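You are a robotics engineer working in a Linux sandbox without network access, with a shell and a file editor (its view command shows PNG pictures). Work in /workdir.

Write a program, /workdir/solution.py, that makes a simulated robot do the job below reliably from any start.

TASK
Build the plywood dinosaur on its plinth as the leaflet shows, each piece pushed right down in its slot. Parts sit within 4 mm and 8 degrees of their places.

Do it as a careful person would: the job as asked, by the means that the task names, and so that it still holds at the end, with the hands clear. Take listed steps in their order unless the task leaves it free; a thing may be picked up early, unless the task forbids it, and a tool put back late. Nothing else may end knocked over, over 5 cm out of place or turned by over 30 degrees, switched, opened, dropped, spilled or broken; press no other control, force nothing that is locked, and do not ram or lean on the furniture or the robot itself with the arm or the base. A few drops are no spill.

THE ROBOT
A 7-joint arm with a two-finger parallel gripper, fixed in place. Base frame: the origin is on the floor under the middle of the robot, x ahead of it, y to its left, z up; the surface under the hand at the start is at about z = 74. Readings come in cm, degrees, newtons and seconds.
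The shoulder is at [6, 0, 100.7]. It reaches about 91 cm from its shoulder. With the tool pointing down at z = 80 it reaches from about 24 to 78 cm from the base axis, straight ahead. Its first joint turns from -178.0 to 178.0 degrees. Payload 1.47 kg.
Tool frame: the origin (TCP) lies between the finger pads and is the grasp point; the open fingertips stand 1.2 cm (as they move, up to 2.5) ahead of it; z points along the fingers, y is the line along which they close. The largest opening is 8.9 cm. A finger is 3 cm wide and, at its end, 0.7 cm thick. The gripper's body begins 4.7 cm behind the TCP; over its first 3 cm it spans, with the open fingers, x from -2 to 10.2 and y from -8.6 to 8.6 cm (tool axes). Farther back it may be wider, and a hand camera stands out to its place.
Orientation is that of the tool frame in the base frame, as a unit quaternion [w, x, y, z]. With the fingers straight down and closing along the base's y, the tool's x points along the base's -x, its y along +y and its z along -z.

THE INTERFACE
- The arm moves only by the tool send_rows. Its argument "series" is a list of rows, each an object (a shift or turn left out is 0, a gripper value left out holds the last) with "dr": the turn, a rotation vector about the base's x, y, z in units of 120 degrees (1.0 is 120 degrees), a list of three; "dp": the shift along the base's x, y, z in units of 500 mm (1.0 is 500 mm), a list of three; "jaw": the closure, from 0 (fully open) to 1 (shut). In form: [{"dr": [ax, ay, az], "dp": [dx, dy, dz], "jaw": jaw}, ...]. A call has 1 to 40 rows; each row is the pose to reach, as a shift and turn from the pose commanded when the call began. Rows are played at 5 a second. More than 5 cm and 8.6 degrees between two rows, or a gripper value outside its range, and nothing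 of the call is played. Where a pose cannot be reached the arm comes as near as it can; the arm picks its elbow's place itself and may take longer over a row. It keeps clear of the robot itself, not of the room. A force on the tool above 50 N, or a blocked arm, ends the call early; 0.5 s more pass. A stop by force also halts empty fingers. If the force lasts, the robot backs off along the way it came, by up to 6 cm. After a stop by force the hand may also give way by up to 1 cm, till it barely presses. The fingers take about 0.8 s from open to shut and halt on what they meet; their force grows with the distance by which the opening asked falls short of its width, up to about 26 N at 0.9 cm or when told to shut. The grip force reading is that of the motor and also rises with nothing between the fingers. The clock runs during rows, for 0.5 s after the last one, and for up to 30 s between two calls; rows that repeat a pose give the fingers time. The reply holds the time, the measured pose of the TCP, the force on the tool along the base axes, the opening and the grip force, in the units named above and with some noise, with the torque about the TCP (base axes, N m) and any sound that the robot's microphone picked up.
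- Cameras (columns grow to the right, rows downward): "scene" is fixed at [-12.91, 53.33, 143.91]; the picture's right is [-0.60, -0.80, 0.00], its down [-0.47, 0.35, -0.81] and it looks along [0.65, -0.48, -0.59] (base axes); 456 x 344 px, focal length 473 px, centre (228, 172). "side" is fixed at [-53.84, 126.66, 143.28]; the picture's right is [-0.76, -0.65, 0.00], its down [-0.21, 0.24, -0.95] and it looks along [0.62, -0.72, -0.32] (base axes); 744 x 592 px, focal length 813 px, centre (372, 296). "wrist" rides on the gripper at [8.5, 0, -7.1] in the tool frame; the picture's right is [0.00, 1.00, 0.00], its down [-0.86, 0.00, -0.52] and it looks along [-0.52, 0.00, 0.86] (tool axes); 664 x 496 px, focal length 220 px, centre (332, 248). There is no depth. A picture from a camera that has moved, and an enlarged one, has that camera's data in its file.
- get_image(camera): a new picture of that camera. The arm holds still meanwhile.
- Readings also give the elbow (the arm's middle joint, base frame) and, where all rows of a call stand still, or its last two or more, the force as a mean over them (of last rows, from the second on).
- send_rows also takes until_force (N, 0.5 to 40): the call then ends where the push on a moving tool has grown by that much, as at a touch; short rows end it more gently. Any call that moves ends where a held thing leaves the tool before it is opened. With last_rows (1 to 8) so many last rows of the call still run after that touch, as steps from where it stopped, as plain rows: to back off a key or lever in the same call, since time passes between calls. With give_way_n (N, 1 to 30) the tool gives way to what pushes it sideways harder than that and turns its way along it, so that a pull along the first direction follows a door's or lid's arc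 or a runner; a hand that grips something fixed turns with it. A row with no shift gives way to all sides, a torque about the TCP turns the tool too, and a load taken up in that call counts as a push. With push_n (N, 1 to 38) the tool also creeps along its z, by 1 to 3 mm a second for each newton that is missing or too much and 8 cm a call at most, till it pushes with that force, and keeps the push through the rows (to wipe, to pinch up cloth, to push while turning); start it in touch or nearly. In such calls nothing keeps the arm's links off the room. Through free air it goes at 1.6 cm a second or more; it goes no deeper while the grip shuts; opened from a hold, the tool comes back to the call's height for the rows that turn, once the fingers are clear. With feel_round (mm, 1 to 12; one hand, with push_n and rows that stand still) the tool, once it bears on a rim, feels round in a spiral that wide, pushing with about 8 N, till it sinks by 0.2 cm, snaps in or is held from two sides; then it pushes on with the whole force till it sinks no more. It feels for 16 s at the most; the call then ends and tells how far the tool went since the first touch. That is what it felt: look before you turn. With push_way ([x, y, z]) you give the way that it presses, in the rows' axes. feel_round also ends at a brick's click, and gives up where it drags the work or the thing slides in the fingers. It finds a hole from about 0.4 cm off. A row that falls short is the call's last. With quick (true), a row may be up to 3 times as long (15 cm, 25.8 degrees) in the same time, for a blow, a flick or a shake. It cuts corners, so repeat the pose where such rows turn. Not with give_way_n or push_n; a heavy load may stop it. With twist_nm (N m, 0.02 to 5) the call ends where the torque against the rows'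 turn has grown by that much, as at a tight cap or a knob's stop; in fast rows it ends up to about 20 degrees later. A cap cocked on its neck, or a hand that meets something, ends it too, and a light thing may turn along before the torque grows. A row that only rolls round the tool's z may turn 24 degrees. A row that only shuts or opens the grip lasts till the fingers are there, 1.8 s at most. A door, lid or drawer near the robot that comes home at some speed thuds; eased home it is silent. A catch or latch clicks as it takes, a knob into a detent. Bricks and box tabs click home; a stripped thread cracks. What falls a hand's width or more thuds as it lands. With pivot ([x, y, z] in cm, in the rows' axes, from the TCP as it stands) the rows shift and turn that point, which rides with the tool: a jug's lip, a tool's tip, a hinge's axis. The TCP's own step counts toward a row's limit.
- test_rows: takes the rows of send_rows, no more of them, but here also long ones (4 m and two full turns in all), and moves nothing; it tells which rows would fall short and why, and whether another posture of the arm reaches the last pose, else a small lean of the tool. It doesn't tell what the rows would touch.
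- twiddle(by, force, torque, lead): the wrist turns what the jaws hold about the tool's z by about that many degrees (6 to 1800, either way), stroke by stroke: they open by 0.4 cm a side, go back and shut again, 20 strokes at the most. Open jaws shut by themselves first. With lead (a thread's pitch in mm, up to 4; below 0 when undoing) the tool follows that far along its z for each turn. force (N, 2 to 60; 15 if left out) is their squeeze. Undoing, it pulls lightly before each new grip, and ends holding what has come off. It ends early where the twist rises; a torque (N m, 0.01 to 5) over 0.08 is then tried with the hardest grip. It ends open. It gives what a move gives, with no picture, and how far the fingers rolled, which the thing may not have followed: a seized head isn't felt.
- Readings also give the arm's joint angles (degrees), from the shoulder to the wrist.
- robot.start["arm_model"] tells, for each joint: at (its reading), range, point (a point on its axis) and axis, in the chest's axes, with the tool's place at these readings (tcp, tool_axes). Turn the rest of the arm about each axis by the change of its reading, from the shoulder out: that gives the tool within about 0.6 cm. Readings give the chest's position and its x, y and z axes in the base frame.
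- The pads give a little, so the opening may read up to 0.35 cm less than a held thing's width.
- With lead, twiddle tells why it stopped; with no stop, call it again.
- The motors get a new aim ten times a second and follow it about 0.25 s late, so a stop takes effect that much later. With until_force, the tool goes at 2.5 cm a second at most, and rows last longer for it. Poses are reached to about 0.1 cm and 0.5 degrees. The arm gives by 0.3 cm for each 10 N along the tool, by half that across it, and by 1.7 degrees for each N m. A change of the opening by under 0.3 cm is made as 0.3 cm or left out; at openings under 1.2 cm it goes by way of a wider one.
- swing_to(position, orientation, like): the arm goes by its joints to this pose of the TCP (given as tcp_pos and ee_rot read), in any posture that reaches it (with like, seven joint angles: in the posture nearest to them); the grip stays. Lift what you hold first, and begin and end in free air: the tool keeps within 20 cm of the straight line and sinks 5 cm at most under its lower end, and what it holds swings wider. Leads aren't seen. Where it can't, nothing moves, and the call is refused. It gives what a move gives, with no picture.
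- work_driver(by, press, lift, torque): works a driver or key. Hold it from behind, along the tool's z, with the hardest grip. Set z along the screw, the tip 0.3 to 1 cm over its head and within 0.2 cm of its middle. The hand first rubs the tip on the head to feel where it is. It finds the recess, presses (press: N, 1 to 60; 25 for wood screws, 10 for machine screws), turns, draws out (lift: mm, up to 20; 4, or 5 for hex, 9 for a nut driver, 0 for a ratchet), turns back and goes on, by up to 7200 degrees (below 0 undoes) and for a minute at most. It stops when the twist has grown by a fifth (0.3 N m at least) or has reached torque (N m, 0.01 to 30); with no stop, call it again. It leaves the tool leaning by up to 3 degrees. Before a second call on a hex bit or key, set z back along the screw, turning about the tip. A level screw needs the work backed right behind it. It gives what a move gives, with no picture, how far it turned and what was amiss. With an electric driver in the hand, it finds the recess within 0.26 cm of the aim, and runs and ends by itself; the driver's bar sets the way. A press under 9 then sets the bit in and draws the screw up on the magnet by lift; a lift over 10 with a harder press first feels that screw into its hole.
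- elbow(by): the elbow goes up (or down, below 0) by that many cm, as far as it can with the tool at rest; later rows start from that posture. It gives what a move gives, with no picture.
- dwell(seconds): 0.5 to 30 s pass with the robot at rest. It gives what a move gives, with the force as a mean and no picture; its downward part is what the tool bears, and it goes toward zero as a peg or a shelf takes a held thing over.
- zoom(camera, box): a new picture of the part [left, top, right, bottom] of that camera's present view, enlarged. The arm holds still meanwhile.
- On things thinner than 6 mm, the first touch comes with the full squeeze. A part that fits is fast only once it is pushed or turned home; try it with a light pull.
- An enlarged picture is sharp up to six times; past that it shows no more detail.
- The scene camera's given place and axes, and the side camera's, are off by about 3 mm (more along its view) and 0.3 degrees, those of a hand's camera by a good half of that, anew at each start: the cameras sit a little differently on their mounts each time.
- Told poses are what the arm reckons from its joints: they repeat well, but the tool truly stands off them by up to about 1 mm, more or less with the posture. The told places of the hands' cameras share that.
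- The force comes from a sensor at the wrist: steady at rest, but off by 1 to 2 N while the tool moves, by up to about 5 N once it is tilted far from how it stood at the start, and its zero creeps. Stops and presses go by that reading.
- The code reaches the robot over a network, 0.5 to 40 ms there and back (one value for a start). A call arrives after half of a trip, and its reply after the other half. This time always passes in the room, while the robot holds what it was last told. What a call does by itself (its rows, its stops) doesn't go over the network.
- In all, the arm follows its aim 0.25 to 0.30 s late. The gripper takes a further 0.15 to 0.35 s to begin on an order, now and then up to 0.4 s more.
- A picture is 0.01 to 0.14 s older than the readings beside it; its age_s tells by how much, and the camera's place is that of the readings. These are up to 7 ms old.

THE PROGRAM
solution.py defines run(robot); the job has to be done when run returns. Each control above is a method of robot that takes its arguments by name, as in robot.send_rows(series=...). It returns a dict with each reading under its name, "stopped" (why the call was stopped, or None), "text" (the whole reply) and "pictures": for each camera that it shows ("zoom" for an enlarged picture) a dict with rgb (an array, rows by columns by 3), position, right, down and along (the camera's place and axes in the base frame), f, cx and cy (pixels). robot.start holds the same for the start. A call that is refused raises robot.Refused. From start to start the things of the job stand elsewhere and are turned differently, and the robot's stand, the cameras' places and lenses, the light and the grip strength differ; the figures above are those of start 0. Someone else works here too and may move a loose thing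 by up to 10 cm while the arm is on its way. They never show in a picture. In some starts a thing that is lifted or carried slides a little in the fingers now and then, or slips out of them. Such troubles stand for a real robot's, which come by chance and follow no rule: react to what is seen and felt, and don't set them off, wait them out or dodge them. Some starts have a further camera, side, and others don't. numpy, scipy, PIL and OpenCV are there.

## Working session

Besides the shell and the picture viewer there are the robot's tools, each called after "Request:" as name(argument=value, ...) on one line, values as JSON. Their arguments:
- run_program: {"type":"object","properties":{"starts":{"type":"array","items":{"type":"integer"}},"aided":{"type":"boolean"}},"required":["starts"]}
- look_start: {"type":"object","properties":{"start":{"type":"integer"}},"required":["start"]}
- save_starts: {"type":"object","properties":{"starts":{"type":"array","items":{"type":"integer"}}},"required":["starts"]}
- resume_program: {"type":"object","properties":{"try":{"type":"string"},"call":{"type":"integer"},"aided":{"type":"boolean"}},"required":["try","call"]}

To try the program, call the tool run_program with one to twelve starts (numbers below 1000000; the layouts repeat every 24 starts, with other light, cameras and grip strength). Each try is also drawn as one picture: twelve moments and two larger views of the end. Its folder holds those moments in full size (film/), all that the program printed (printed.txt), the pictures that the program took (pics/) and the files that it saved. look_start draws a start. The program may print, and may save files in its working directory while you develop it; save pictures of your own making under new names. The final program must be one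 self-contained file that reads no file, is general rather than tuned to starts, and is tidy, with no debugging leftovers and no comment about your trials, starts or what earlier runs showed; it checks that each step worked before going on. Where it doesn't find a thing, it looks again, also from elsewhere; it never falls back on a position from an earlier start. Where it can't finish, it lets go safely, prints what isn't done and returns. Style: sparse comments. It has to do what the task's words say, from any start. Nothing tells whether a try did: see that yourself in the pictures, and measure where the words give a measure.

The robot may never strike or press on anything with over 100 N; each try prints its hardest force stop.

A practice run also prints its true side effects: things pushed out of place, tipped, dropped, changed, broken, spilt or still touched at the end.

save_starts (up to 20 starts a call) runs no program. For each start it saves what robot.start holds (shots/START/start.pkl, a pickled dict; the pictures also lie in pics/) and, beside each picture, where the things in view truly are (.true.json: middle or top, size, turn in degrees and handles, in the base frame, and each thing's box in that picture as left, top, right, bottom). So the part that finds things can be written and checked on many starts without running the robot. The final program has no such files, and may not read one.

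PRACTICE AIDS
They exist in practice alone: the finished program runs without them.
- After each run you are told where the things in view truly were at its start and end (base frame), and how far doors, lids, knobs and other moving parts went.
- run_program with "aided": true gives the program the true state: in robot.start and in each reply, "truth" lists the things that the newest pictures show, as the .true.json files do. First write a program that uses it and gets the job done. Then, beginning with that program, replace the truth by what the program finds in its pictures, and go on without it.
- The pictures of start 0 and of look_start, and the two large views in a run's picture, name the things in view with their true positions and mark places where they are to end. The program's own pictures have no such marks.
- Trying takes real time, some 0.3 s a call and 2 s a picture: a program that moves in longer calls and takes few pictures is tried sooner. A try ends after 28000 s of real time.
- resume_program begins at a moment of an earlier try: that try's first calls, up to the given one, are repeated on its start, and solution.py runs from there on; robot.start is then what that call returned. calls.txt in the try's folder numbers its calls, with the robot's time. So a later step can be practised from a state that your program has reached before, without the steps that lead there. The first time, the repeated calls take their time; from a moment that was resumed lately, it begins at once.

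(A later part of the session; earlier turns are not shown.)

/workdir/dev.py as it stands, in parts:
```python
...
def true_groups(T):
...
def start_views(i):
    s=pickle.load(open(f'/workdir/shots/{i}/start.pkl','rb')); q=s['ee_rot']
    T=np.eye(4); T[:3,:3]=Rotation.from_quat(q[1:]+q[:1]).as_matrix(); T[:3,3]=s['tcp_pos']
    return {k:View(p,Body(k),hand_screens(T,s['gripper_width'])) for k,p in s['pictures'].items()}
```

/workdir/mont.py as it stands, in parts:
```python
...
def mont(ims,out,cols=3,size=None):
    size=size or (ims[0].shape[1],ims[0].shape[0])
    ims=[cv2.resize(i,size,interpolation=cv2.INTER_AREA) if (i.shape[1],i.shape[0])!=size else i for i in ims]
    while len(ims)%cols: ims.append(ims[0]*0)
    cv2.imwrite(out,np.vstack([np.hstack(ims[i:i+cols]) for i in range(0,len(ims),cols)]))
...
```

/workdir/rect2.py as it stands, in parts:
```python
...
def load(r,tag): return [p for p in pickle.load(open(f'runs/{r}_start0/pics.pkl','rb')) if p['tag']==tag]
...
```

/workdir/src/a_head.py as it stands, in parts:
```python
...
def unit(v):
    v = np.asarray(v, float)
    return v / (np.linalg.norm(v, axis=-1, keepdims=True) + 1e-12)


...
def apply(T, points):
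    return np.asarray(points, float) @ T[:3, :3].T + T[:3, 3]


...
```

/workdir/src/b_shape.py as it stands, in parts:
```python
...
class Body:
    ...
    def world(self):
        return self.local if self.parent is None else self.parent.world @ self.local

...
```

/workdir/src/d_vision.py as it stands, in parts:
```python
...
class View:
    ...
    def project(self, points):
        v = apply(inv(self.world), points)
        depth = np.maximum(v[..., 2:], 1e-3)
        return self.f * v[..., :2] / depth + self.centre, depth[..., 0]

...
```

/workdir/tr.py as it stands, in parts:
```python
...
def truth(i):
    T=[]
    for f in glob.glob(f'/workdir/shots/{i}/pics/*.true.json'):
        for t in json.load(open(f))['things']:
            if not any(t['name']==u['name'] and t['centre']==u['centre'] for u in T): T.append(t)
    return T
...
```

```bash
cd /workdir && cat src/c_kit.py src/d_vision.py
```

```text
# ---------------------------------------------------------------- the kit

PLY = 0.6


def notch(depth, z=0.0):
    return [(0, z + depth), (0.32, z + depth), (0.32, z + 0.14), (0.46, z)]


def leg(inner, outer, arch, shoulder):
    return Shape(mirrored([
        (0, 4.7), (arch, 4.5), (inner - 0.1, 3.4), (inner, 0.1), (inner + 0.1, 0), (outer - 0.1, 0),
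        (outer, 0.1), (outer, 1.8), (outer + 0.4, 4.2), (outer + 0.4, 5), (outer - 0.1, 6.8), (shoulder, 8),
        (1.2, 8.1), (0.47, 7.97), (0.32, 7.8), (0.32, 6.4), (0, 6.4)]), PLY, 'leg')


def rib_top(z):
    return [(2.5, z - 0.4), (2.26, z - 0.32), (2.12, z - 0.44), (2.12, z - 1.3), (1.48, z - 1.3),
            (1.48, z - 0.23), (1.3, z), (0, z)]


SHAPES = {
    'narrow leg': leg(1.9, 3.3, 1.1, 2.2),
    'wide leg': leg(2.5, 4.3, 1.7, 3.0),
    'fern': Shape(mirrored([
        (0, 0), (0.8, 0), (0.9, 0.1), (0.9, 1.6), (2.2, 2.6), (2.8, 3.8), (2.8, 4.1), (2, 3.9), (1.9, 5.7),
        (0.8, 4.4), (0.6, 5.7), (0, 6.6)]), PLY, 'teal'),
    'backbone': Shape([
        (-15.9, 4.5), (-15.8, 4.6), (-14.2, 4.6), (-14.1, 4.5), (-14.1, 3.1), (-12, 3.1), (-10, 4.1),
        (-7.5, 5.6), (-5.46, 6.64), (-5.32, 6.57), (-5.32, 5.3), (-4.68, 5.3), (-4.68, 6.9), (-4.54, 7.1),
        (-2.5, 8), (-0.46, 8.48), (-0.32, 8.4), (-0.32, 7), (0.32, 7), (0.32, 8.56), (0.46, 8.7), (2.5, 9),
        (4.54, 9), (4.68, 8.86), (4.68, 7.4), (5.32, 7.4), (5.32, 8.82), (5.46, 8.95), (7.5, 8.7),
        (9.54, 8.12), (9.68, 7.96), (9.68, 6.4), (10.32, 6.4), (10.32, 7.75), (10.46, 7.85), (13.5, 6.8),
        (16.54, 6.12), (16.68, 5.94), (16.68, 5), (17.32, 5), (17.32, 5.78), (17.46, 5.9), (20.74, 5.82),
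        (20.88, 5.67), (20.88, 4.8), (21.52, 4.8), (21.52, 5.64), (21.66, 5.78), (24.7, 5.5), (24.7, 5),
        (21.7, 3.6), (18, 3.1), (14.5, 2.4), (11.7, 1.2), (9.7, 0), (7.96, 0), (7.82, 0.14), (7.82, 1.4),
        (7.18, 1.4), (7.18, 0.14), (7.04, 0), (-7.04, 0), (-7.18, 0.14), (-7.18, 1.4), (-7.82, 1.4),
        (-7.82, 0.14), (-7.96, 0), (-8.7, 0), (-11, 0.6), (-14.7, 1), (-15.9, 1.8)], PLY, 'birch'),
    'head': Shape([
        (-4.8, 0.7), (-4.5, 0.2), (-3.8, 0), (1.5, 0), (1.9, 0.7), (1.9, 2.1), (1.3, 3), (0.2, 3.4),
        (-1.2, 3.2), (-2.76, 2.32), (-4.4, 1.9), (-4.8, 1.3)], 1.84, 'green'),
    'small rib': Shape(mirrored(notch(1.4, 2.4) + [
        (1.5, 2.4), (2.2, 1.6), (2.5, 0), (3.4, 0), (4, 2.2), (4, 3), (3.2, 5.2)] + rib_top(7)), PLY, 'birch'),
    'large rib': Shape(mirrored(notch(1.4, 3.8) + [
        (1.5, 3.8), (3.1, 3), (3.4, 0), (4.3, 0), (4.9, 3.6), (4.9, 4.4), (4.1, 6.6)] + rib_top(8.4)),
        PLY, 'green'),
    'yellow plate': Shape(mirrored(notch(1) + [
        (1.2, 0), (1.7, 2.2), (1.7, 2.5), (1.25, 3.25), (0.4, 4.3), (0, 4.5)]), PLY, 'yellow'),
    'orange plate': Shape(mirrored(notch(1) + [
        (1.2, 0), (2.1, 2.2), (2.1, 2.5), (1.6, 3.95), (0.4, 5.4), (0, 5.6)]), PLY, 'orange'),
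    'tail spikes': Shape(mirrored(notch(1) + [
        (1.2, 0), (2.7, 6.05), (2.7, 6.4), (2.4, 6.3), (0.8, 3.7), (0, 3.5)]), PLY, 'red'),
    'plinth': block(29, 13, 2, 'blue', [
        (-10, 2.6, PLY, 1.4), (-10, -2.6, PLY, 1.4), (5, 3.4, PLY, 1.8), (5, -3.4, PLY, 1.8),
        (11.8, -4.2, 1.8, PLY)]),
    'rib rack': block(23.5, 17, 2, 'rack'),
    'plate rack': block(20.5, 20, 1.8, 'rack'),
    'backbone rack': block(28, 6, 1.8, 'rack'),
}

# What each rack holds: kind, x, y and the height of its foot.
STOCK = {
    'rib rack': [('narrow leg', -6, 6.5, 0.8), ('wide leg', 5.5, 6.5, 0.8),
                 ('large rib', -5.8, 0, 0.8), ('large rib', 5.8, 0, 0.8),
                 ('small rib', -5.5, -6.5, 0.8), ('small rib', 5.5, -6.5, 0.8)],
    'plate rack': [('yellow plate', -7.5, -8.25, 0.9), ('orange plate', 0, -8.25, 0.9),
                   ('yellow plate', 7.5, -8.25, 0.9), ('orange plate', -7.5, -2.75, 0.9),
                   ('yellow plate', 0, -2.75, 0.9), ('orange plate', 7.5, -2.75, 0.9),
                   ('yellow plate', -7.5, 2.75, 0.9), ('orange plate', 0, 2.75, 0.9),
                   ('tail spikes', 7.5, 2.75, 0.9), ('fern', -3.75, 8.25, 0.9), ('tail spikes', 3.75, 8.25, 0.9)],
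    'backbone rack': [('backbone', 1.2, 0, 0.9)],
}


def finger_tip(width):
    return np.sqrt(5.5 ** 2 - (width / 2 - 0.9) ** 2) - 3.0


def hand_screens(T, width):
    """Fingers and palm, a little oversize, as shapes that hide things from a camera."""
    w, tip = width / 2 + 0.02, finger_tip(width)
    pad = Shape([(w, tip + 0.1), (w + 0.8, tip + 0.1), (w + 0.8, tip - 3.9), (w, tip - 3.9)], 3.4)
    link = Shape([(w + 0.5, tip - 0.6), (w + 1.5, tip - 0.6), (w + 1.5, tip - 3), (w + 2.4, tip - 3.5),
                  (w + 5.6, -5), (w + 5.6, -9), (w, -9), (w, tip - 3.5)], 2.6)
    palm = Shape([(-2.2, -4.6), (2.2, -4.6), (3.6, -10), (4, -22), (-6, -22), (-6, -8), (-2.8, -8)], 11)
    return [(palm, T)] + [(s, T @ at(yaw=a)) for s in (pad, link) for a in (90, -90)]


# ---------------------------------------------------------------- fitting models to pictures

class View:
    """A picture. mount and slack are the errors of the camera's told pose, lasting and for this picture."""

    def __init__(self, picture, mount, screens=()):
        self.rgb, self.mount, self.screens = picture['rgb'], mount, list(screens)
        self.f = float(picture['f'])
        self.centre = np.array([picture['cx'], picture['cy']]) - 0.5
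        self.size = np.array(self.rgb.shape[1::-1])
        axes = np.array([picture['right'], picture['down'], picture['along']]).T
        self.told = np.eye(4)
        self.told[:3, :3] = Rotation.from_matrix(axes).as_matrix()
        self.told[:3, 3] = picture['position']
        self.slack = Body('slack')
        self.levels = {}

    @property
    def world(self):
        return self.told @ self.mount.local @ self.slack.local

    def level(self, blur):
        if blur not in self.levels:
            self.levels[blur] = cv2.GaussianBlur(np.sqrt(self.rgb.astype(np.float32) + 12), (0, 0), blur)
        return self.levels[blur]

    def project(self, points):
        v = apply(inv(self.world), points)
        depth = np.maximum(v[..., 2:], 1e-3)
        return self.f * v[..., :2] / depth + self.centre, depth[..., 0]

    def inside(self, pixels, margin=3):
        return np.all((pixels > margin) & (pixels < self.size - 1 - margin), -1)

    def scale(self, point):
        return self.f / max(self.project(point)[1], 5.0)

    def clear(self, points, bodies):
        eye = self.world[:3, 3]
        free = np.ones(len(points), bool)
        for shape, T in self.screens + [(b.shape, b.world) for b in bodies]:
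            U = inv(T)
            free &= ~shape.blocks(apply(U, points), apply(U, eye))
        return free


def read(image, pixels):
    p = pixels.reshape(len(pixels), -1, 2).astype(np.float32)
    out = cv2.remap(image, p[..., 0], p[..., 1], cv2.INTER_LINEAR, borderMode=cv2.BORDER_REPLICATE)
    return out.reshape(pixels.shape[:-1] + image.shape[2:])


class Edges:
    """The edges of some bodies that a view should show, and the picture's contrast across them."""

    def __init__(self, view, bodies, others, reach, spacing=4.0, blur=0.8):
        self.view, self.bodies = view, bodies
        eye = view.world[:3, 3]
        rows = []
        for i, body in enumerate(bodies):
            T = body.world
            e = body.shape.edge_points(spacing / view.scale(body.middle))
            look = unit(apply(inv(T), eye) - e[:, :3])
            f1, f2 = np.sum(e[:, 6:9] * look, 1), np.sum(e[:, 9:12] * look, 1)
            contour = np.minimum(f1, f2) < 0
            keep = (np.maximum(f1, f2) > 0.02) & (contour | (e[:, 12] > 0))
            keep &= np.abs(np.sum(e[:, 3:6] * look, 1)) < 0.96
            keep &= view.inside(view.project(apply(T, e[:, :3]))[0])
            lifted = apply(T, e[:, :3] + 0.03 * (e[:, 6:9] + e[:, 9:12]))
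            rows.append(np.c_[e[:, :3], apply(T, e[:, :3]), e[:, 3:6] @ T[:3, :3].T, lifted,
                              contour, np.full(len(e), i)][keep])
        rows = np.vstack(rows)
        rows = rows[view.clear(rows[:, 9:12], others)]
        self.points, self.contour, self.owner = rows[:, :3], rows[:, 12] > 0, rows[:, 13].astype(int)
        self.pixels = view.project(rows[:, 3:6])[0]
        along = unit(view.project(rows[:, 3:6] + 0.01 * rows[:, 6:9])[0] - self.pixels)
        self.normal = along[:, ::-1] * [1, -1]
        self.step = blur / 1.6
        n = int(reach / self.step) + 2
        self.steps = np.arange(-n, n + 1) * self.step
        self.contrast = np.zeros((len(rows), len(self.steps)), np.float32)
        if len(rows):
            line = self.pixels[:, None] + self.steps[None, :, None] * self.normal[:, None]
            a, b, c = [read(view.level(blur), line + k * 1.8 * blur * along[:, None]) for k in (-1, 0, 1)]
            across = np.linalg.norm(np.gradient(a + b + c, axis=1), axis=2) * 1.6 / 3
            slope = np.linalg.norm(a - c, axis=2) / 3.6
            self.contrast = np.maximum(across - slope, 0) * view.inside(line, 1)
            self.floor = 2.5 * np.quantile(across, 0.3) + 0.01

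    def linearise(self, free):
        """Where each point lies along its normal now, and how that changes with the free poses."""
        X = np.zeros_like(self.points)
        for i, body in enumerate(self.bodies):
            X[self.owner == i] = apply(body.world, self.points[self.owner == i])
        C = self.view.world
        pixels, depth = self.view.project(X)
        g = np.c_[self.normal * self.view.f, -np.sum(self.normal * (pixels - self.view.centre), 1)]
        g = (g / depth[:, None]) @ C[:3, :3].T
        J = np.zeros((len(X), 6 * len(free)))
        for k, node in enumerate(free):
            if node in (self.view.mount, self.view.slack):
                T, sign = C, -np.ones(len(X))
            else:
                T, sign = node.world, np.array([node in b.chain() for b in self.bodies], float)[self.owner]
            if sign.any():
                J[:, 6 * k:6 * k + 6] = sign[:, None] * np.c_[
                    g @ T[:3, :3], np.radians(np.cross(X - T[:3, 3], g) @ T[:3, :3])]
        return np.sum(self.normal * (pixels - self.pixels), 1), J

    def peaks(self, count=4):
        g = self.contrast
        top = (g[:, 1:-1] > g[:, :-2]) & (g[:, 1:-1] >= g[:, 2:]) & (g[:, 1:-1] > self.floor)
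        height = np.where(top, g[:, 1:-1], 0)
        j = np.argsort(-height, 1)[:, :count]
        i = np.arange(len(g))[:, None]
        a, b, c = g[i, j], g[i, j + 1], g[i, j + 2]
        place = self.steps[j + 1] + self.step * np.clip((a - c) / (2 * (a - 2 * b + c) - 1e-9), -1, 1)
        return place, height[i, j] / (height[i, j] + 2 * self.floor)


def search(views, bodies, others, node, spans, blur=1.6):
    """Moves node to where, within spans along its own axes, the edges match best."""
    spans = np.array(spans, float)
    sets = []
    for view in views:
        e = Edges(view, bodies, others, 1, 5.0, blur)
        if len(e.points) > 5:
            J = e.linearise([node])[1]
            reach = min(float(np.max(np.abs(J) @ spans)) + 2, 150)
            sets.append((Edges(view, bodies, others, reach, 5.0, blur), J))
    if not sets:
        return
    speed = np.max([np.quantile(np.abs(J), 0.9, axis=0) for _, J in sets], 0)
    counts = np.ceil(spans * speed / (1.3 * blur))
    while np.prod(2 * counts + 1) > 30000:
        counts[np.argmax(counts)] -= 1
    grid = np.array(list(itertools.product(*[np.linspace(-s, s, int(2 * n + 1)) if n else [0.0]
                                             for s, n in zip(spans, counts)])), np.float32)
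    score = np.zeros(len(grid))
    for e, J in sets:
        strength = e.contrast / (e.contrast + 3 * e.floor)
        skip = 1 + len(J) // 400
        for row, j in zip(strength[::skip], (J[::skip] / e.step).astype(np.float32)):
            score += skip * row[np.clip(np.rint(grid @ j).astype(int) + len(row) // 2, 0, len(row) - 1)]
    score *= 1 - 0.04 * np.sum((grid / (spans + 1e-9)) ** 2, 1)
    best = grid[np.argmax(score)]
    node.local = node.local @ pose(best[:3], best[3:])


def refine(views, bodies, others, free, reaches=(4.0, 2.0), prior=None):
    """Least squares on the nearest edges. free maps bodies and mounts to their six spreads.

    Returns for each body the share of its expected edge points that were found, and their count.
    """
    nodes = list(free)
    start = {n: (prior or {}).get(n, n.local.copy()) for n in nodes}
    spread = np.maximum(np.concatenate([free[n] for n in nodes]), 1e-5) if nodes else np.zeros(0)
    tally = {b: np.zeros(2) for b in bodies}
    for reach in reaches:
        sets = [e for e in (Edges(v, bodies, others, reach + 1) for v in views) if len(e.points)]
        found = [e.peaks() for e in sets]
        tally = {b: np.zeros(2) for b in bodies}
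        for width in np.geomspace(reach, max(reach / 3, 1.0), 5):
            H = np.diag(spread ** -2.0)
            rhs = -np.concatenate([offset(start[n], n.local) for n in nodes] + [[]]) / spread ** 2
            hits = []
            for e, (place, strength) in zip(sets, found):
                now, J = e.linearise(nodes)
                miss = place - now[:, None]
                weight = strength / (1 + (miss / (0.6 * width)) ** 2) ** 2
                pick = np.arange(len(now)), np.argmax(weight, 1)
                H += J.T @ (J * weight[pick][:, None])
                rhs += J.T @ (weight[pick] * miss[pick])
                hits.append((np.abs(miss[pick]) < 1.3) & (strength[pick] > 0))
            for n, d in zip(nodes, np.linalg.solve(H, rhs).reshape(-1, 6)):
                n.local = n.local @ pose(d[:3], d[3:])
        for e, hit in zip(sets, hits):
            for i, b in enumerate(bodies):
                tally[b] += hit[e.owner == i].sum(), np.sum(e.owner == i)
    return {b: (t[0] / max(t[1], 1), int(t[1])) for b, t in tally.items()}
```

```bash
cd /workdir && cat src/f_arm.py dev.py devmain.py mont.py tr.py
```

```text
# ---------------------------------------------------------------- the arm

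DOWN = pose(turn=(180, 0, 0))
ARM_LENGTH, WRIST_BACK, WRIST_ASIDE = 64.9, 24.7, 7.6


class Trouble(Exception):
    pass


def hand_pose(place, yaw, lean=(0, 0, 0)):
    """Fingers down and the camera's side toward yaw, then leant by a turn about level axes."""
    return at(*place, yaw) @ pose(turn=lean) @ DOWN


def closure(width):
    return float(np.clip(1 - width / 8.9, 0, 1))


class Arm:
    def __init__(self, robot):
        self.robot = robot
        start = robot.start
        self.shoulder = np.array(start['chest position']) + start['arm_model']['point'][0]
        self.hand = Body('hand')
        self.note(start)
        self.aim = self.pose.copy()

    @property
    def pose(self):
        return self.hand.local

    def note(self, reply):
        w, x, y, z = reply['ee_rot']
        self.hand.local = pose(reply['tcp_pos'], Rotation.from_quat([x, y, z, w]).as_rotvec(degrees=True))
        self.width, self.joints = reply['gripper_width'], reply['joint angles']
        self.force, self.stopped, self.text = np.array(reply['wrist_force']), reply['stopped'], reply['text']

    def slack(self, T):
        """How much more the arm could stretch with the tool at T."""
        v = apply(T, [0, 0, -WRIST_BACK]) - self.shoulder
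        axial = v @ T[:3, 2]
        return ARM_LENGTH - np.hypot(axial, np.sqrt(max(v @ v - axial ** 2, 0)) - WRIST_ASIDE)

    def polar(self, T):
        """Radius, bearing and height from the shoulder, the hand's roll from outward, and its lean."""
        axis = np.cross(-UP, T[:3, 2])
        lean = unit(axis) * np.degrees(np.arctan2(np.linalg.norm(axis), -T[2, 2]))
        yaw = heading((pose(turn=-lean) @ T)[:3, 0])
        v = T[:3, 3] - self.shoulder
        return np.r_[np.hypot(*v[:2]), heading(v), T[2, 3], wrap(yaw - heading(v)), apply(at(yaw=-yaw), lean)]

    def from_polar(self, p):
        place = apply(at(*self.shoulder[:2], 0, p[1]), [p[0], 0, p[2]])
        return hand_pose(place, p[1] + p[3], p[4:])

    def play(self, poses, width=None, **options):
        """Runs through poses; tells whether it came to the last one."""
        for i in range(0, len(poses), 40):
            part = poses[i:i + 40]
            rows = [{'dp': ((T - self.aim)[:3, 3] / 50).tolist(),
                     'dr': (turn_of(T @ inv(self.aim)) / 120).tolist()} for T in part]
            if width is not None:
                rows[0]['jaw'] = closure(width)
            self.note(self.robot.send_rows(series=rows, **options))
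            if self.stopped or 'out of reach' in self.text or 'push_n' in options:
                self.aim = self.pose.copy()
                return False
            self.aim = part[-1].copy()
        return True

    @staticmethod
    def between(A, B, step=4.0):
        shift, turn = (B - A)[:3, 3], turn_of(B @ inv(A))
        n = int(max(1, np.ceil(np.linalg.norm(shift) / step), np.ceil(np.linalg.norm(turn) / 8)))
        out = [pose(A[:3, 3] + shift * k / n, turn * k / n) for k in range(1, n + 1)]
        for T in out:
            T[:3, :3] = T[:3, :3] @ A[:3, :3]
        return out

    def line(self, goal, step=4.0, rest=0, width=None, **options):
        return self.play(self.between(self.aim, goal, step) + [goal] * rest, width, **options)

    def grip(self, width):
        self.play([self.aim], width)

    def travel(self, goal, height, width=None):
        """Up to height, round the shoulder and down to goal; the wrist turns the way that its joint allows."""
        a, b = self.polar(self.aim), self.polar(goal)
        a[3] = wrap(a[3] + self.joints[6]) - self.joints[6]
        b[1] = a[1] + wrap(b[1] - a[1])
        corners = [a, a.copy(), b.copy(), b]
        for p in corners[1:3]:
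            p[2] = max(p[2], height)
        path = [self.aim]
        for p, q in zip(corners, corners[1:]):
            d = np.abs(q - p)
            far = np.linalg.norm([d[0], np.radians(d[1]) * max(p[0], q[0]), d[2]])
            turn = np.linalg.norm([q[1] + q[3] - p[1] - p[3], *d[4:]])
            n = int(np.ceil(max(far / 3.8, turn / 7.8) - 1e-3))
            for k in range(1, n + 1):
                s = p + (q - p) * k / n
                while self.slack(self.from_polar(s)) < min(1.0, self.slack(goal) - 0.01):
                    s[0] -= 0.3
                path += self.between(path[-1], self.from_polar(s), 4.8)
        if not self.play(path[1:] + self.between(path[-1], goal), width):
            raise Trouble('the arm was held up on its way: %s' % (self.stopped or 'out of reach'))


import glob,pickle,sys
exec(''.join(open(f).read() for f in sorted(glob.glob('/workdir/src/*.py'))))
from mont import mont
np.set_printoptions(precision=2,suppress=True,linewidth=200)
def overlay(v,bodies,others=None,gain=None,k=1,screens=False):
    g=gain or 170/np.quantile(v.rgb,.9)
    im=cv2.resize(np.clip(v.rgb[:,:,::-1]*g,0,255).astype('u1'),None,fx=k,fy=k,interpolation=cv2.INTER_CUBIC)
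    e=Edges(v,bodies,others or bodies,3)
    if len(e.points):
        pl,st=e.peaks(); ok=((np.abs(pl)<1.3)&(st>0)).any(1)
        for p,o in zip(e.pixels,ok): cv2.circle(im,tuple(np.round(((p+.5)*k-.5)*8).astype(int)),6,(0,255,0) if o else (255,0,255),-1,cv2.LINE_AA,3)
    if screens:
        for s,T in v.screens:
            for r in s.edges:
                p,d=v.project(apply(T,[r[:3],r[3:6]]))
                if d.min()>.5: cv2.line(im,*[tuple((q*k).astype(int)) for q in p],(255,255,0),1)
    return im
def tool(p):
    T=np.eye(4);T[:3,:3]=p['R'];T[:3,3]=p['tcp'];return T
def racked(name,T):
    r=Body(name,SHAPES[name],None,T)
    return [r]+[Body(k,SHAPES[k],r,at(x,y,z)) for k,x,y,z in STOCK.get(name,[])]
from tr import truth
def true_groups(T):
    g={}
    by=lambda n:[t for t in T if t['name'].startswith(n)]
    t=by('dinosaur')[0]; g['plinth']=at(*t['centre'][:2],74,t['yaw'])
    t=by('head')[0]; g['head']=at(*t['centre'][:2],74,t['yaw'])@at(1.45)
    t=by('backbone')[0]; g['backbone rack']=at(*t['centre'][:2],74,t['yaw'])@at(-5.6)
    t=by('large'); g['rib rack']=at(*np.mean([u['centre'][:2] for u in t],0),74,t[0]['yaw'])
    t=by('orange'); g['plate rack']=at(*np.mean([u['centre'][:2] for u in t],0),74,t[0]['yaw'])@at(0,2.75)
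    return g
def start_views(i):
    s=pickle.load(open(f'/workdir/shots/{i}/start.pkl','rb')); q=s['ee_rot']
    T=np.eye(4); T[:3,:3]=Rotation.from_quat(q[1:]+q[:1]).as_matrix(); T[:3,3]=s['tcp_pos']
    return {k:View(p,Body(k),hand_screens(T,s['gripper_width'])) for k,p in s['pictures'].items()}
import glob
exec(''.join(open(f).read() for f in sorted(glob.glob('/workdir/src/*.py'))))
np.set_printoptions(precision=2,suppress=True,linewidth=200)
import sys,cv2,glob,numpy as np
def mont(ims,out,cols=3,size=None):
    size=size or (ims[0].shape[1],ims[0].shape[0])
    ims=[cv2.resize(i,size,interpolation=cv2.INTER_AREA) if (i.shape[1],i.shape[0])!=size else i for i in ims]
    while len(ims)%cols: ims.append(ims[0]*0)
    cv2.imwrite(out,np.vstack([np.hstack(ims[i:i+cols]) for i in range(0,len(ims),cols)]))
if __name__=='__main__':
    d=sys.argv[1]; cols=int(sys.argv[2]); 
    fs=[f for f in sorted(glob.glob(f'runs/{d}*/pics/*.png')) if '/000_' not in f]
    if len(sys.argv)>3: fs=eval('fs[%s]'%sys.argv[3]) if ':' in sys.argv[3] else [fs[int(i)] for i in sys.argv[3].split(',')]
    print(len(fs))
    mont([cv2.imread(f) for f in fs],'v/a.png',cols,tuple(map(int,sys.argv[4].split('x'))) if len(sys.argv)>4 else None)
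import json,glob,sys,numpy as np
def truth(i):
    T=[]
    for f in glob.glob(f'/workdir/shots/{i}/pics/*.true.json'):
        for t in json.load(open(f))['things']:
            if not any(t['name']==u['name'] and t['centre']==u['centre'] for u in T): T.append(t)
    return T
if __name__=='__main__':
  for i in range(12):
    T=truth(i)
    print('--',i,len(T))
    seen=set()
    for t in T:
        if t['name'] in seen: continue
        seen.add(t['name'])
        c=t['centre']
        print('  ',t['name'][:14],c,t['size'] if i==0 or 'plate' not in t['name'] and 'rib' not in t['name'] and 'leg' not in t['name'] and 'bone' not in t['name'] and 'head' not in t['name'] and 'plinth' not in t['name'] else '',t['yaw'],'r=%.0f az=%.0f'%(np.hypot(c[0]-6,c[1]),np.degrees(np.arctan2(c[1],c[0]-6))), end=';')
    print()
```

View /workdir/start0/pics/000_scene.png

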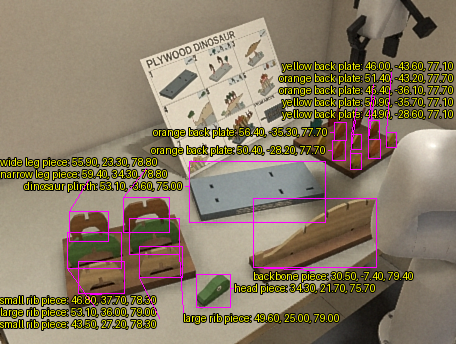

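View /workdir/start0/pics/000_side.png

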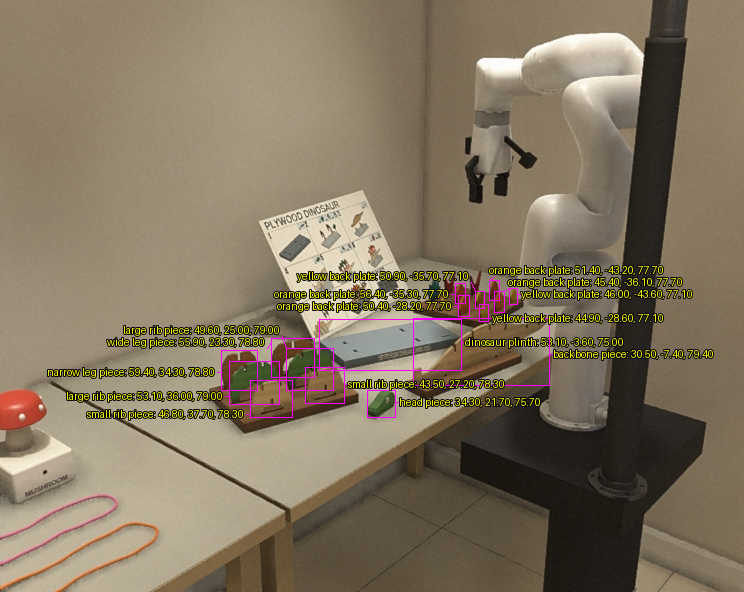

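```bash
cd /workdir && python3 tr.py && ls runs shots/0 shots/0/pics && python3 -c "
import pickle
s=pickle.load(open('shots/3/start.pkl','rb'))
print({k:v for k,v in s.items() if k not in('pictures',)})
print({k:{a:b for a,b in v.items() if a!='rgb'} for k,v in s['pictures'].items()})
"
```

```text
-- 0 16
   dinosaur plint [53.1, -3.6, 75.0] [29.0, 13.0, 2.0] -111.0 r=47 az=-4;   narrow leg pie [59.4, 34.3, 78.8] [7.4, 0.6, 8.1] -108.0 r=63 az=33;   wide leg piece [55.9, 23.3, 78.8] [9.4, 0.6, 8.1] -108.0 r=55 az=25;   backbone piece [30.5, -7.4, 79.4] [40.6, 0.6, 9.0] -99.0 r=26 az=-17;   head piece [34.3, 21.7, 75.7] [6.7, 1.9, 3.4] -84.0 r=36 az=37;   small rib piec [46.8, 37.7, 78.3] [8.0, 0.6, 7.0] -108.0 r=56 az=43;   yellow back pl [44.9, -28.6, 77.1] [3.4, 0.6, 4.5] -86.0 r=48 az=-36;   large rib piec [53.1, 36.0, 79.0] [9.8, 0.6, 8.4] -108.0 r=59 az=37;   orange back pl [45.4, -36.1, 77.7] [4.2, 0.6, 5.6] -86.0 r=53 az=-42;
-- 1 16
   dinosaur plint [40.7, 45.9, 75.0]  -62.0 r=58 az=53;   narrow leg pie [20.8, 81.6, 78.8]  -46.0 r=83 az=80;   wide leg piece [28.8, 73.4, 78.8]  -46.0 r=77 az=73;   backbone piece [30.9, 29.9, 79.4]  -47.0 r=39 az=50;   head piece [18.5, 54.9, 75.7]  -125.0 r=56 az=77;   small rib piec [11.8, 72.3, 78.3]  -46.0 r=73 az=85;   yellow back pl [53.4, 24.6, 77.1]  -61.0 r=53 az=27;   large rib piec [16.2, 77.0, 79.0]  -46.0 r=78 az=82;   orange back pl [57.0, 18.1, 77.7]  -61.0 r=54 az=20;
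-- 2 16
   dinosaur plint [46.2, 35.3, 75.0]  -48.0 r=53 az=41;   narrow leg pie [23.1, 64.7, 78.8]  -38.0 r=67 az=75;   wide leg piece [32.1, 57.6, 78.8]  -38.0 r=63 az=66;   backbone piece [30.5, 19.4, 79.4]  -42.0 r=31 az=38;   head piece [11.3, 47.3, 75.7]  76.0 r=48 az=84;   small rib piec [15.4, 54.2, 78.3]  -38.0 r=55 az=80;   yellow back pl [59.5, 14.1, 77.1]  -50.0 r=55 az=15;   large rib piec [19.2, 59.5, 79.0]  -38.0 r=61 az=77;   orange back pl [64.3, 8.3, 77.7]  -50.0 r=59 az=8;
-- 3 16
   dinosaur plint [50.6, 37.2, 75.0]  143.0 r=58 az=40;   narrow leg pie [29.8, 71.0, 78.8]  -43.0 r=75 az=71;   wide leg piece [38.3, 63.2, 78.8]  -43.0 r=71 az=63;   backbone piece [36.8, 30.1, 79.4]  -46.0 r=43 az=44;   head piece [18.7, 36.1, 75.7]  -73.0 r=38 az=71;   small rib piec [21.4, 61.1, 78.3]  -43.0 r=63 az=76;   yellow back pl [58.8, 16.2, 77.1]  -53.0 r=55 az=17;   large rib piec [25.6, 66.0, 79.0]  -43.0 r=69 az=73;   orange back pl [63.4, 10.2, 77.7]  -53.0 r=58 az=10;
-- 4 16
   dinosaur plint [34.1, 50.2, 75.0]  114.0 r=58 az=61;   narrow leg pie [12.2, 79.0, 78.8]  -43.0 r=79 az=86;   wide leg piece [20.6, 71.1, 78.8]  -43.0 r=73 az=78;   backbone piece [22.5, 28.9, 79.4]  -39.0 r=33 az=60;   head piece [4.5, 49.4, 75.7]  -51.0 r=49 az=92;   small rib piec [3.6, 69.2, 78.3]  -43.0 r=69 az=92;   yellow back pl [45.8, 26.8, 77.1]  -51.0 r=48 az=34;   large rib piec [7.9, 74.1, 79.0]  -43.0 r=74 az=89;   orange back pl [50.5, 21.0, 77.7]  -51.0 r=49 az=25;
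-- 5 16
   dinosaur plint [46.8, 42.5, 75.0]  148.0 r=59 az=46;   narrow leg pie [17.2, 76.4, 78.8]  -49.0 r=77 az=82;   wide leg piece [24.7, 67.7, 78.8]  -49.0 r=70 az=75;   backbone piece [31.6, 28.3, 79.4]  -61.0 r=38 az=48;   head piece [9.7, 53.1, 75.7]  -96.0 r=53 az=86;   small rib piec [7.7, 67.6, 78.3]  -49.0 r=68 az=89;   yellow back pl [60.0, 11.5, 77.1]  -19.0 r=55 az=12;   large rib piec [12.4, 72.0, 79.0]  -49.0 r=72 az=85;   orange back pl [67.1, 9.1, 77.7]  -19.0 r=62 az=8;
-- 6 16
   dinosaur plint [54.3, -0.2, 75.0]  -97.0 r=48 az=-0;   narrow leg pie [63.0, 35.4, 78.8]  -87.0 r=67 az=32;   wide leg piece [63.6, 23.9, 78.8]  -87.0 r=62 az=23;   backbone piece [35.9, -12.6, 79.4]  -104.0 r=32 az=-23;   head piece [38.8, 19.1, 75.7]  130.0 r=38 az=30;   small rib piec [50.0, 34.1, 78.3]  -87.0 r=56 az=38;   yellow back pl [49.9, -28.6, 77.1]  -104.0 r=52 az=-33;   large rib piec [56.5, 34.8, 79.0]  -87.0 r=61 az=35;   orange back pl [48.1, -35.9, 77.7]  -104.0 r=55 az=-40;
-- 7 16
   dinosaur plint [42.4, 38.9, 75.0]  -45.0 r=53 az=47;   narrow leg pie [23.9, 72.4, 78.8]  -55.0 r=75 az=76;   wide leg piece [30.6, 63.0, 78.8]  -55.0 r=68 az=69;   backbone piece [26.8, 30.2, 79.4]  -35.0 r=37 az=55;   head piece [4.8, 45.5, 75.7]  110.0 r=46 az=92;   small rib piec [13.6, 64.5, 78.3]  -55.0 r=65 az=83;   yellow back pl [53.0, 17.7, 77.1]  -57.0 r=50 az=21;   large rib piec [18.7, 68.5, 79.0]  -55.0 r=70 az=79;   orange back pl [57.1, 11.4, 77.7]  -57.0 r=52 az=13;
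-- 8 16
   dinosaur plint [35.5, 43.5, 75.0]  -48.0 r=53 az=56;   narrow leg pie [12.9, 79.0, 78.8]  -39.0 r=79 az=85;   wide leg piece [21.9, 71.8, 78.8]  -39.0 r=74 az=78;   backbone piece [26.0, 27.9, 79.4]  -40.0 r=34 az=54;   head piece [6.7, 49.8, 75.7]  -153.0 r=50 az=89;   small rib piec [5.2, 68.5, 78.3]  -39.0 r=69 az=91;   yellow back pl [48.0, 15.6, 77.1]  -24.0 r=45 az=20;   large rib piec [9.0, 73.8, 79.0]  -39.0 r=74 az=88;   orange back pl [54.8, 12.5, 77.7]  -24.0 r=50 az=14;
-- 9 16
   dinosaur plint [53.8, 1.9, 75.0]  -92.0 r=48 az=2;   narrow leg pie [57.2, 38.0, 78.8]  -83.0 r=64 az=37;   wide leg piece [58.5, 26.5, 78.8]  -83.0 r=59 az=27;   backbone piece [34.3, 3.9, 79.4]  -82.0 r=29 az=8;   head piece [31.0, 29.6, 75.7]  -153.0 r=39 az=50;   small rib piec [44.4, 36.0, 78.3]  -83.0 r=53 az=43;   yellow back pl [41.7, -23.7, 77.1]  -88.0 r=43 az=-34;   large rib piec [50.8, 37.0, 79.0]  -83.0 r=58 az=40;   orange back pl [42.0, -31.2, 77.7]  -88.0 r=48 az=-41;
-- 10 16
   dinosaur plint [48.5, 27.2, 75.0]  129.0 r=50 az=33;   narrow leg pie [30.9, 65.7, 78.8]  -45.0 r=70 az=69;   wide leg piece [38.9, 57.5, 78.8]  -45.0 r=66 az=60;   backbone piece [42.1, 12.4, 79.4]  -46.0 r=38 az=19;   head piece [25.1, 36.6, 75.7]  82.0 r=41 az=62;   small rib piec [22.0, 56.2, 78.3]  -45.0 r=58 az=74;   yellow back pl [60.6, 8.0, 77.1]  -58.0 r=55 az=8;   large rib piec [26.4, 61.0, 79.0]  -45.0 r=64 az=72;   orange back pl [64.7, 1.7, 77.7]  -58.0 r=59 az=2;
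-- 11 16
   dinosaur plint [46.1, 42.3, 75.0]  -19.0 r=58 az=47;   narrow leg pie [23.1, 74.5, 78.8]  -37.0 r=76 az=77;   wide leg piece [32.3, 67.6, 78.8]  -37.0 r=73 az=69;   backbone piece [32.3, 27.8, 79.4]  -37.0 r=38 az=47;   head piece [12.8, 46.5, 75.7]  174.0 r=47 az=82;   small rib piec [15.7, 63.8, 78.3]  -37.0 r=65 az=81;   yellow back pl [54.5, 12.9, 77.1]  -49.0 r=50 az=15;   large rib piec [19.3, 69.2, 79.0]  -37.0 r=70 az=79;   orange back pl [59.4, 7.3, 77.7]  -49.0 r=54 az=8;
runs:
002_start1
003_start0
004_start0
005_start0
006_start0
007_start0
008_start0
009_start0
010_start0

shots/0:
pics
start.pkl

shots/0/pics:
000_scene.json
000_scene.png
000_scene.true.json
000_side.json
000_side.png
000_side.true.json
000_wrist.json
000_wrist.png
000_wrist.true.json
{'stopped': None, 'text': 'clock: 0.0\ntcp_pos: [40.33, 34.03, 103.61]\nee_rot: [0.0, 0.0, 1.0, 0.0]\nwrist_force: [0.0, 0.0, 0.0]\nmoment: [0.0, 0.0, 0.0]\ngripper_width: 8.87\nfinger_force: 0.1\njoint angles: [44.6, 0.8, 0.1, 104.6, 0.0, 74.6, -135.3]\nelbow: [10.0, 4.0, 129.93]\nchest position: [-0.01, 0.01, 100.68]\nchest axes: [[1.0, 0.0, 0.0], [0.0, 1.0, 0.0], [0.0, 0.0, 1.0]]', 'clock': 0.0, 'tcp_pos': [40.33, 34.03, 103.61], 'ee_rot': [0.0, 0.0, 1.0, 0.0], 'wrist_force': [0.0, 0.0, 0.0], 'moment': [0.0, 0.0, 0.0], 'gripper_width': 8.87, 'finger_force': 0.1, 'joint angles': [44.6, 0.8, 0.1, 104.6, 0.0, 74.6, -135.3], 'elbow': [10.0, 4.0, 129.93], 'chest position': [-0.01, 0.01, 100.68], 'chest axes': [[1.0, 0.0, 0.0], [0.0, 1.0, 0.0], [0.0, 0.0, 1.0]], 'arm_model': {'at': [44.6, 0.81, 0.15, 104.61, 0.03, 74.57, -135.3], 'range': [[-175.0, 175.0], [-116.0, 118.0], [-175.0, 175.0], [-3.0, 181.0], [-175.0, 175.0], [-95.0, 178.0], [-175.0, 175.0]], 'point': [[6.0, 0.0, 0.0], [6.0, 0.0, 0.0], [6.3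, 0.29, 29.3], [10.02, 3.99, 29.22], [34.93, 28.68, 27.58], [34.93, 28.68, 27.58], [40.33, 34.04, 17.89]], 'axis': [[0.0, 0.0, 1.0], [-0.7022, 0.712, 0.0], [0.0101, 0.0099, 0.9999], [-0.704, 0.7102, 0.0], [0.6846, 0.6787, -0.266], [-0.7039, 0.7103, 0.0005], [-0.0003, 0.0005, -1.0]], 'slides': [False, False, False, False, False, False, False], 'tcp': [40.33, 34.04, 2.91], 'tool_axes': [[-1.0, -0.0007, 0.0003], [-0.0007, 1.0, 0.0005], [-0.0003, 0.0005, -1.0]]}}
{'scene': {'position': array([-41.27,  40.13, 138.8 ]), 'right': array([-0.0589, -0.9983,  0.    ]), 'down': array([-0.527 ,  0.0311, -0.8493]), 'along': array([ 0.8478, -0.05  , -0.5279]), 'f': 419.3, 'cx': 228.0, 'cy': 172.0, 'age_s': 0.097}, 'wrist': {'position': array([ 31.89,  33.98, 110.7 ]), 'right': array([-0.0021,  1.    ,  0.001 ]), 'down': array([0.8564, 0.0013, 0.5163]), 'along': array([ 0.5163,  0.0019, -0.8564]), 'f': 220.3, 'cx': 332.0, 'cy': 248.0, 'age_s': 0.039}, 'side': {'position': array([-111.47,   70.09,  155.34]), 'right': array([-0.2229, -0.9748,  0.    ]), 'down': array([-0.376 ,  0.086 , -0.9226]), 'along': array([ 0.8994, -0.2056, -0.3857]), 'f': 813.3, 'cx': 372.0, 'cy': 296.0, 'age_s': 0.097}}
```

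```bash
cd /workdir && cat > t3.py <<'E'
from dev import *
V=start_views(0)
def tri(obs):
    A=np.zeros((3,3));b=np.zeros(3)
    for k,p in obs.items():
        v=V[k];d=v.world[:3,:3]@unit([*(np.array(p)-v.centre)/v.f,1]);P=np.eye(3)-np.outer(d,d);A+=P;b+=P@v.world[:3,3]
    return np.linalg.solve(A,b)
P=true_groups(truth(0))['plinth']
for o in [dict(scene=(140,58),side=(260,220)),dict(scene=(266,20),side=(362,190))]:
    X=tri(o);print(X,apply(inv(P),X))
def plane(k,p,z=74):
    v=V[k];d=v.world[:3,:3]@unit([*(np.array(p)-v.centre)/v.f,1]);return v.world[:3,3]+d*(z-v.world[2,3])/d[2]
print(apply(inv(P),plane('scene',(188,175))),apply(inv(P),plane('side',(318,338))))
ims=[]
for i in (0,1,3,5,9,11):
    v=start_views(i)['side'];c=v.project(true_groups(truth(i))['plinth'][:3,3]+[0,0,10])[0].astype(int)
    im=np.clip(v.rgb[:,:,::-1]*(170/np.quantile(v.rgb,.9)),0,255).astype('u1')
    ims.append(cv2.getRectSubPix(im,(320,260),(int(c[0]),int(c[1]))))
mont(ims,'v/a.png',3,(480,390))
E
python3 t3.py
```

```text
[ 81.23   8.21 100.76] [-21.11  22.02  26.76]
[ 88.5  -35.27  99.44] [16.88 44.4  25.44]
[-13.68  11.13   0.  ] [-12.02  11.76   0.  ]
```

View /workdir/v/a.png

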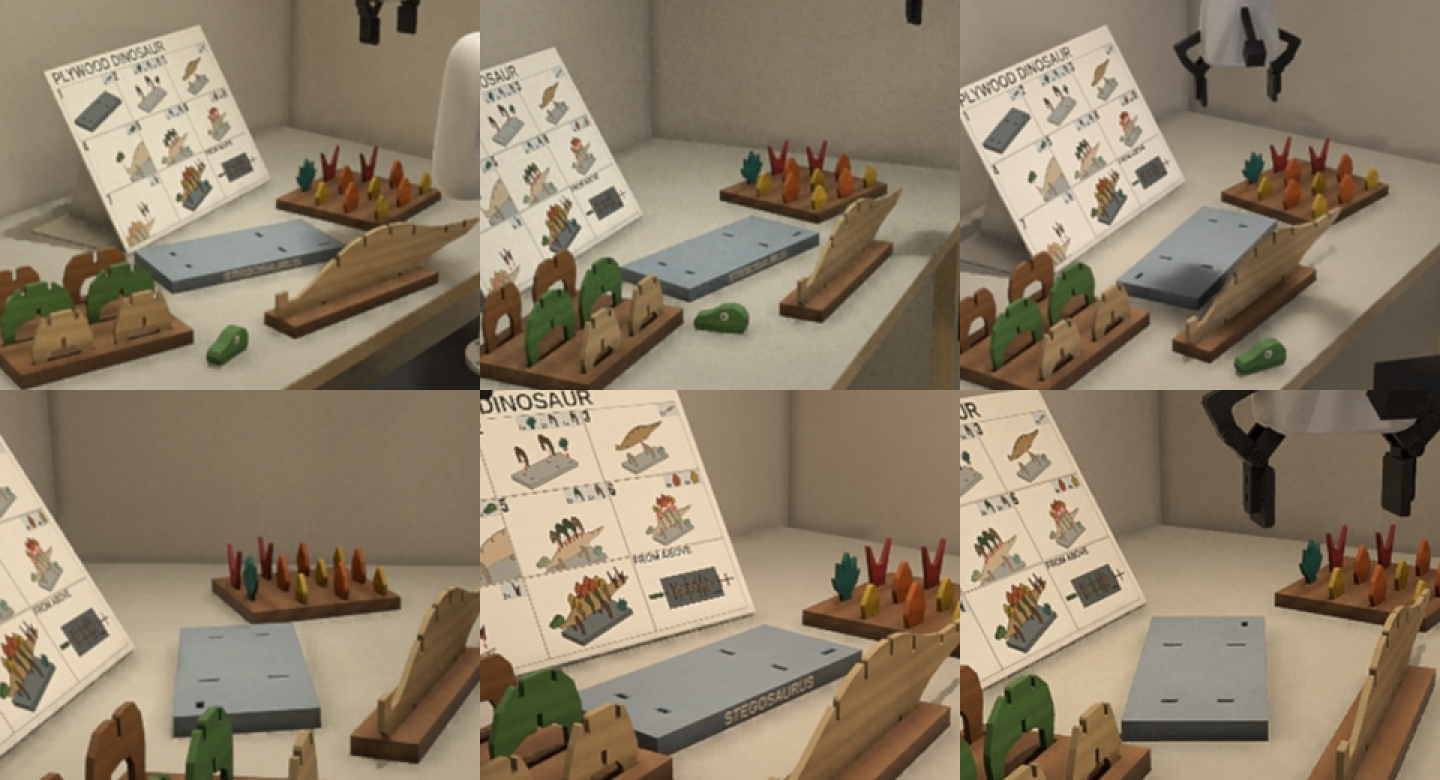

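```bash
cd /workdir && cat > t3.py <<'E'
from dev import *
ims=[]
for i in (1,4,5,8,11,7):
    v=start_views(i)['scene']
    ims.append(np.clip(v.rgb[:,:,::-1]*(170/np.quantile(v.rgb,.9)),0,255).astype('u1'))
mont(ims,'v/a.png',3)
E
python3 t3.py
```

```text
(no output)
```

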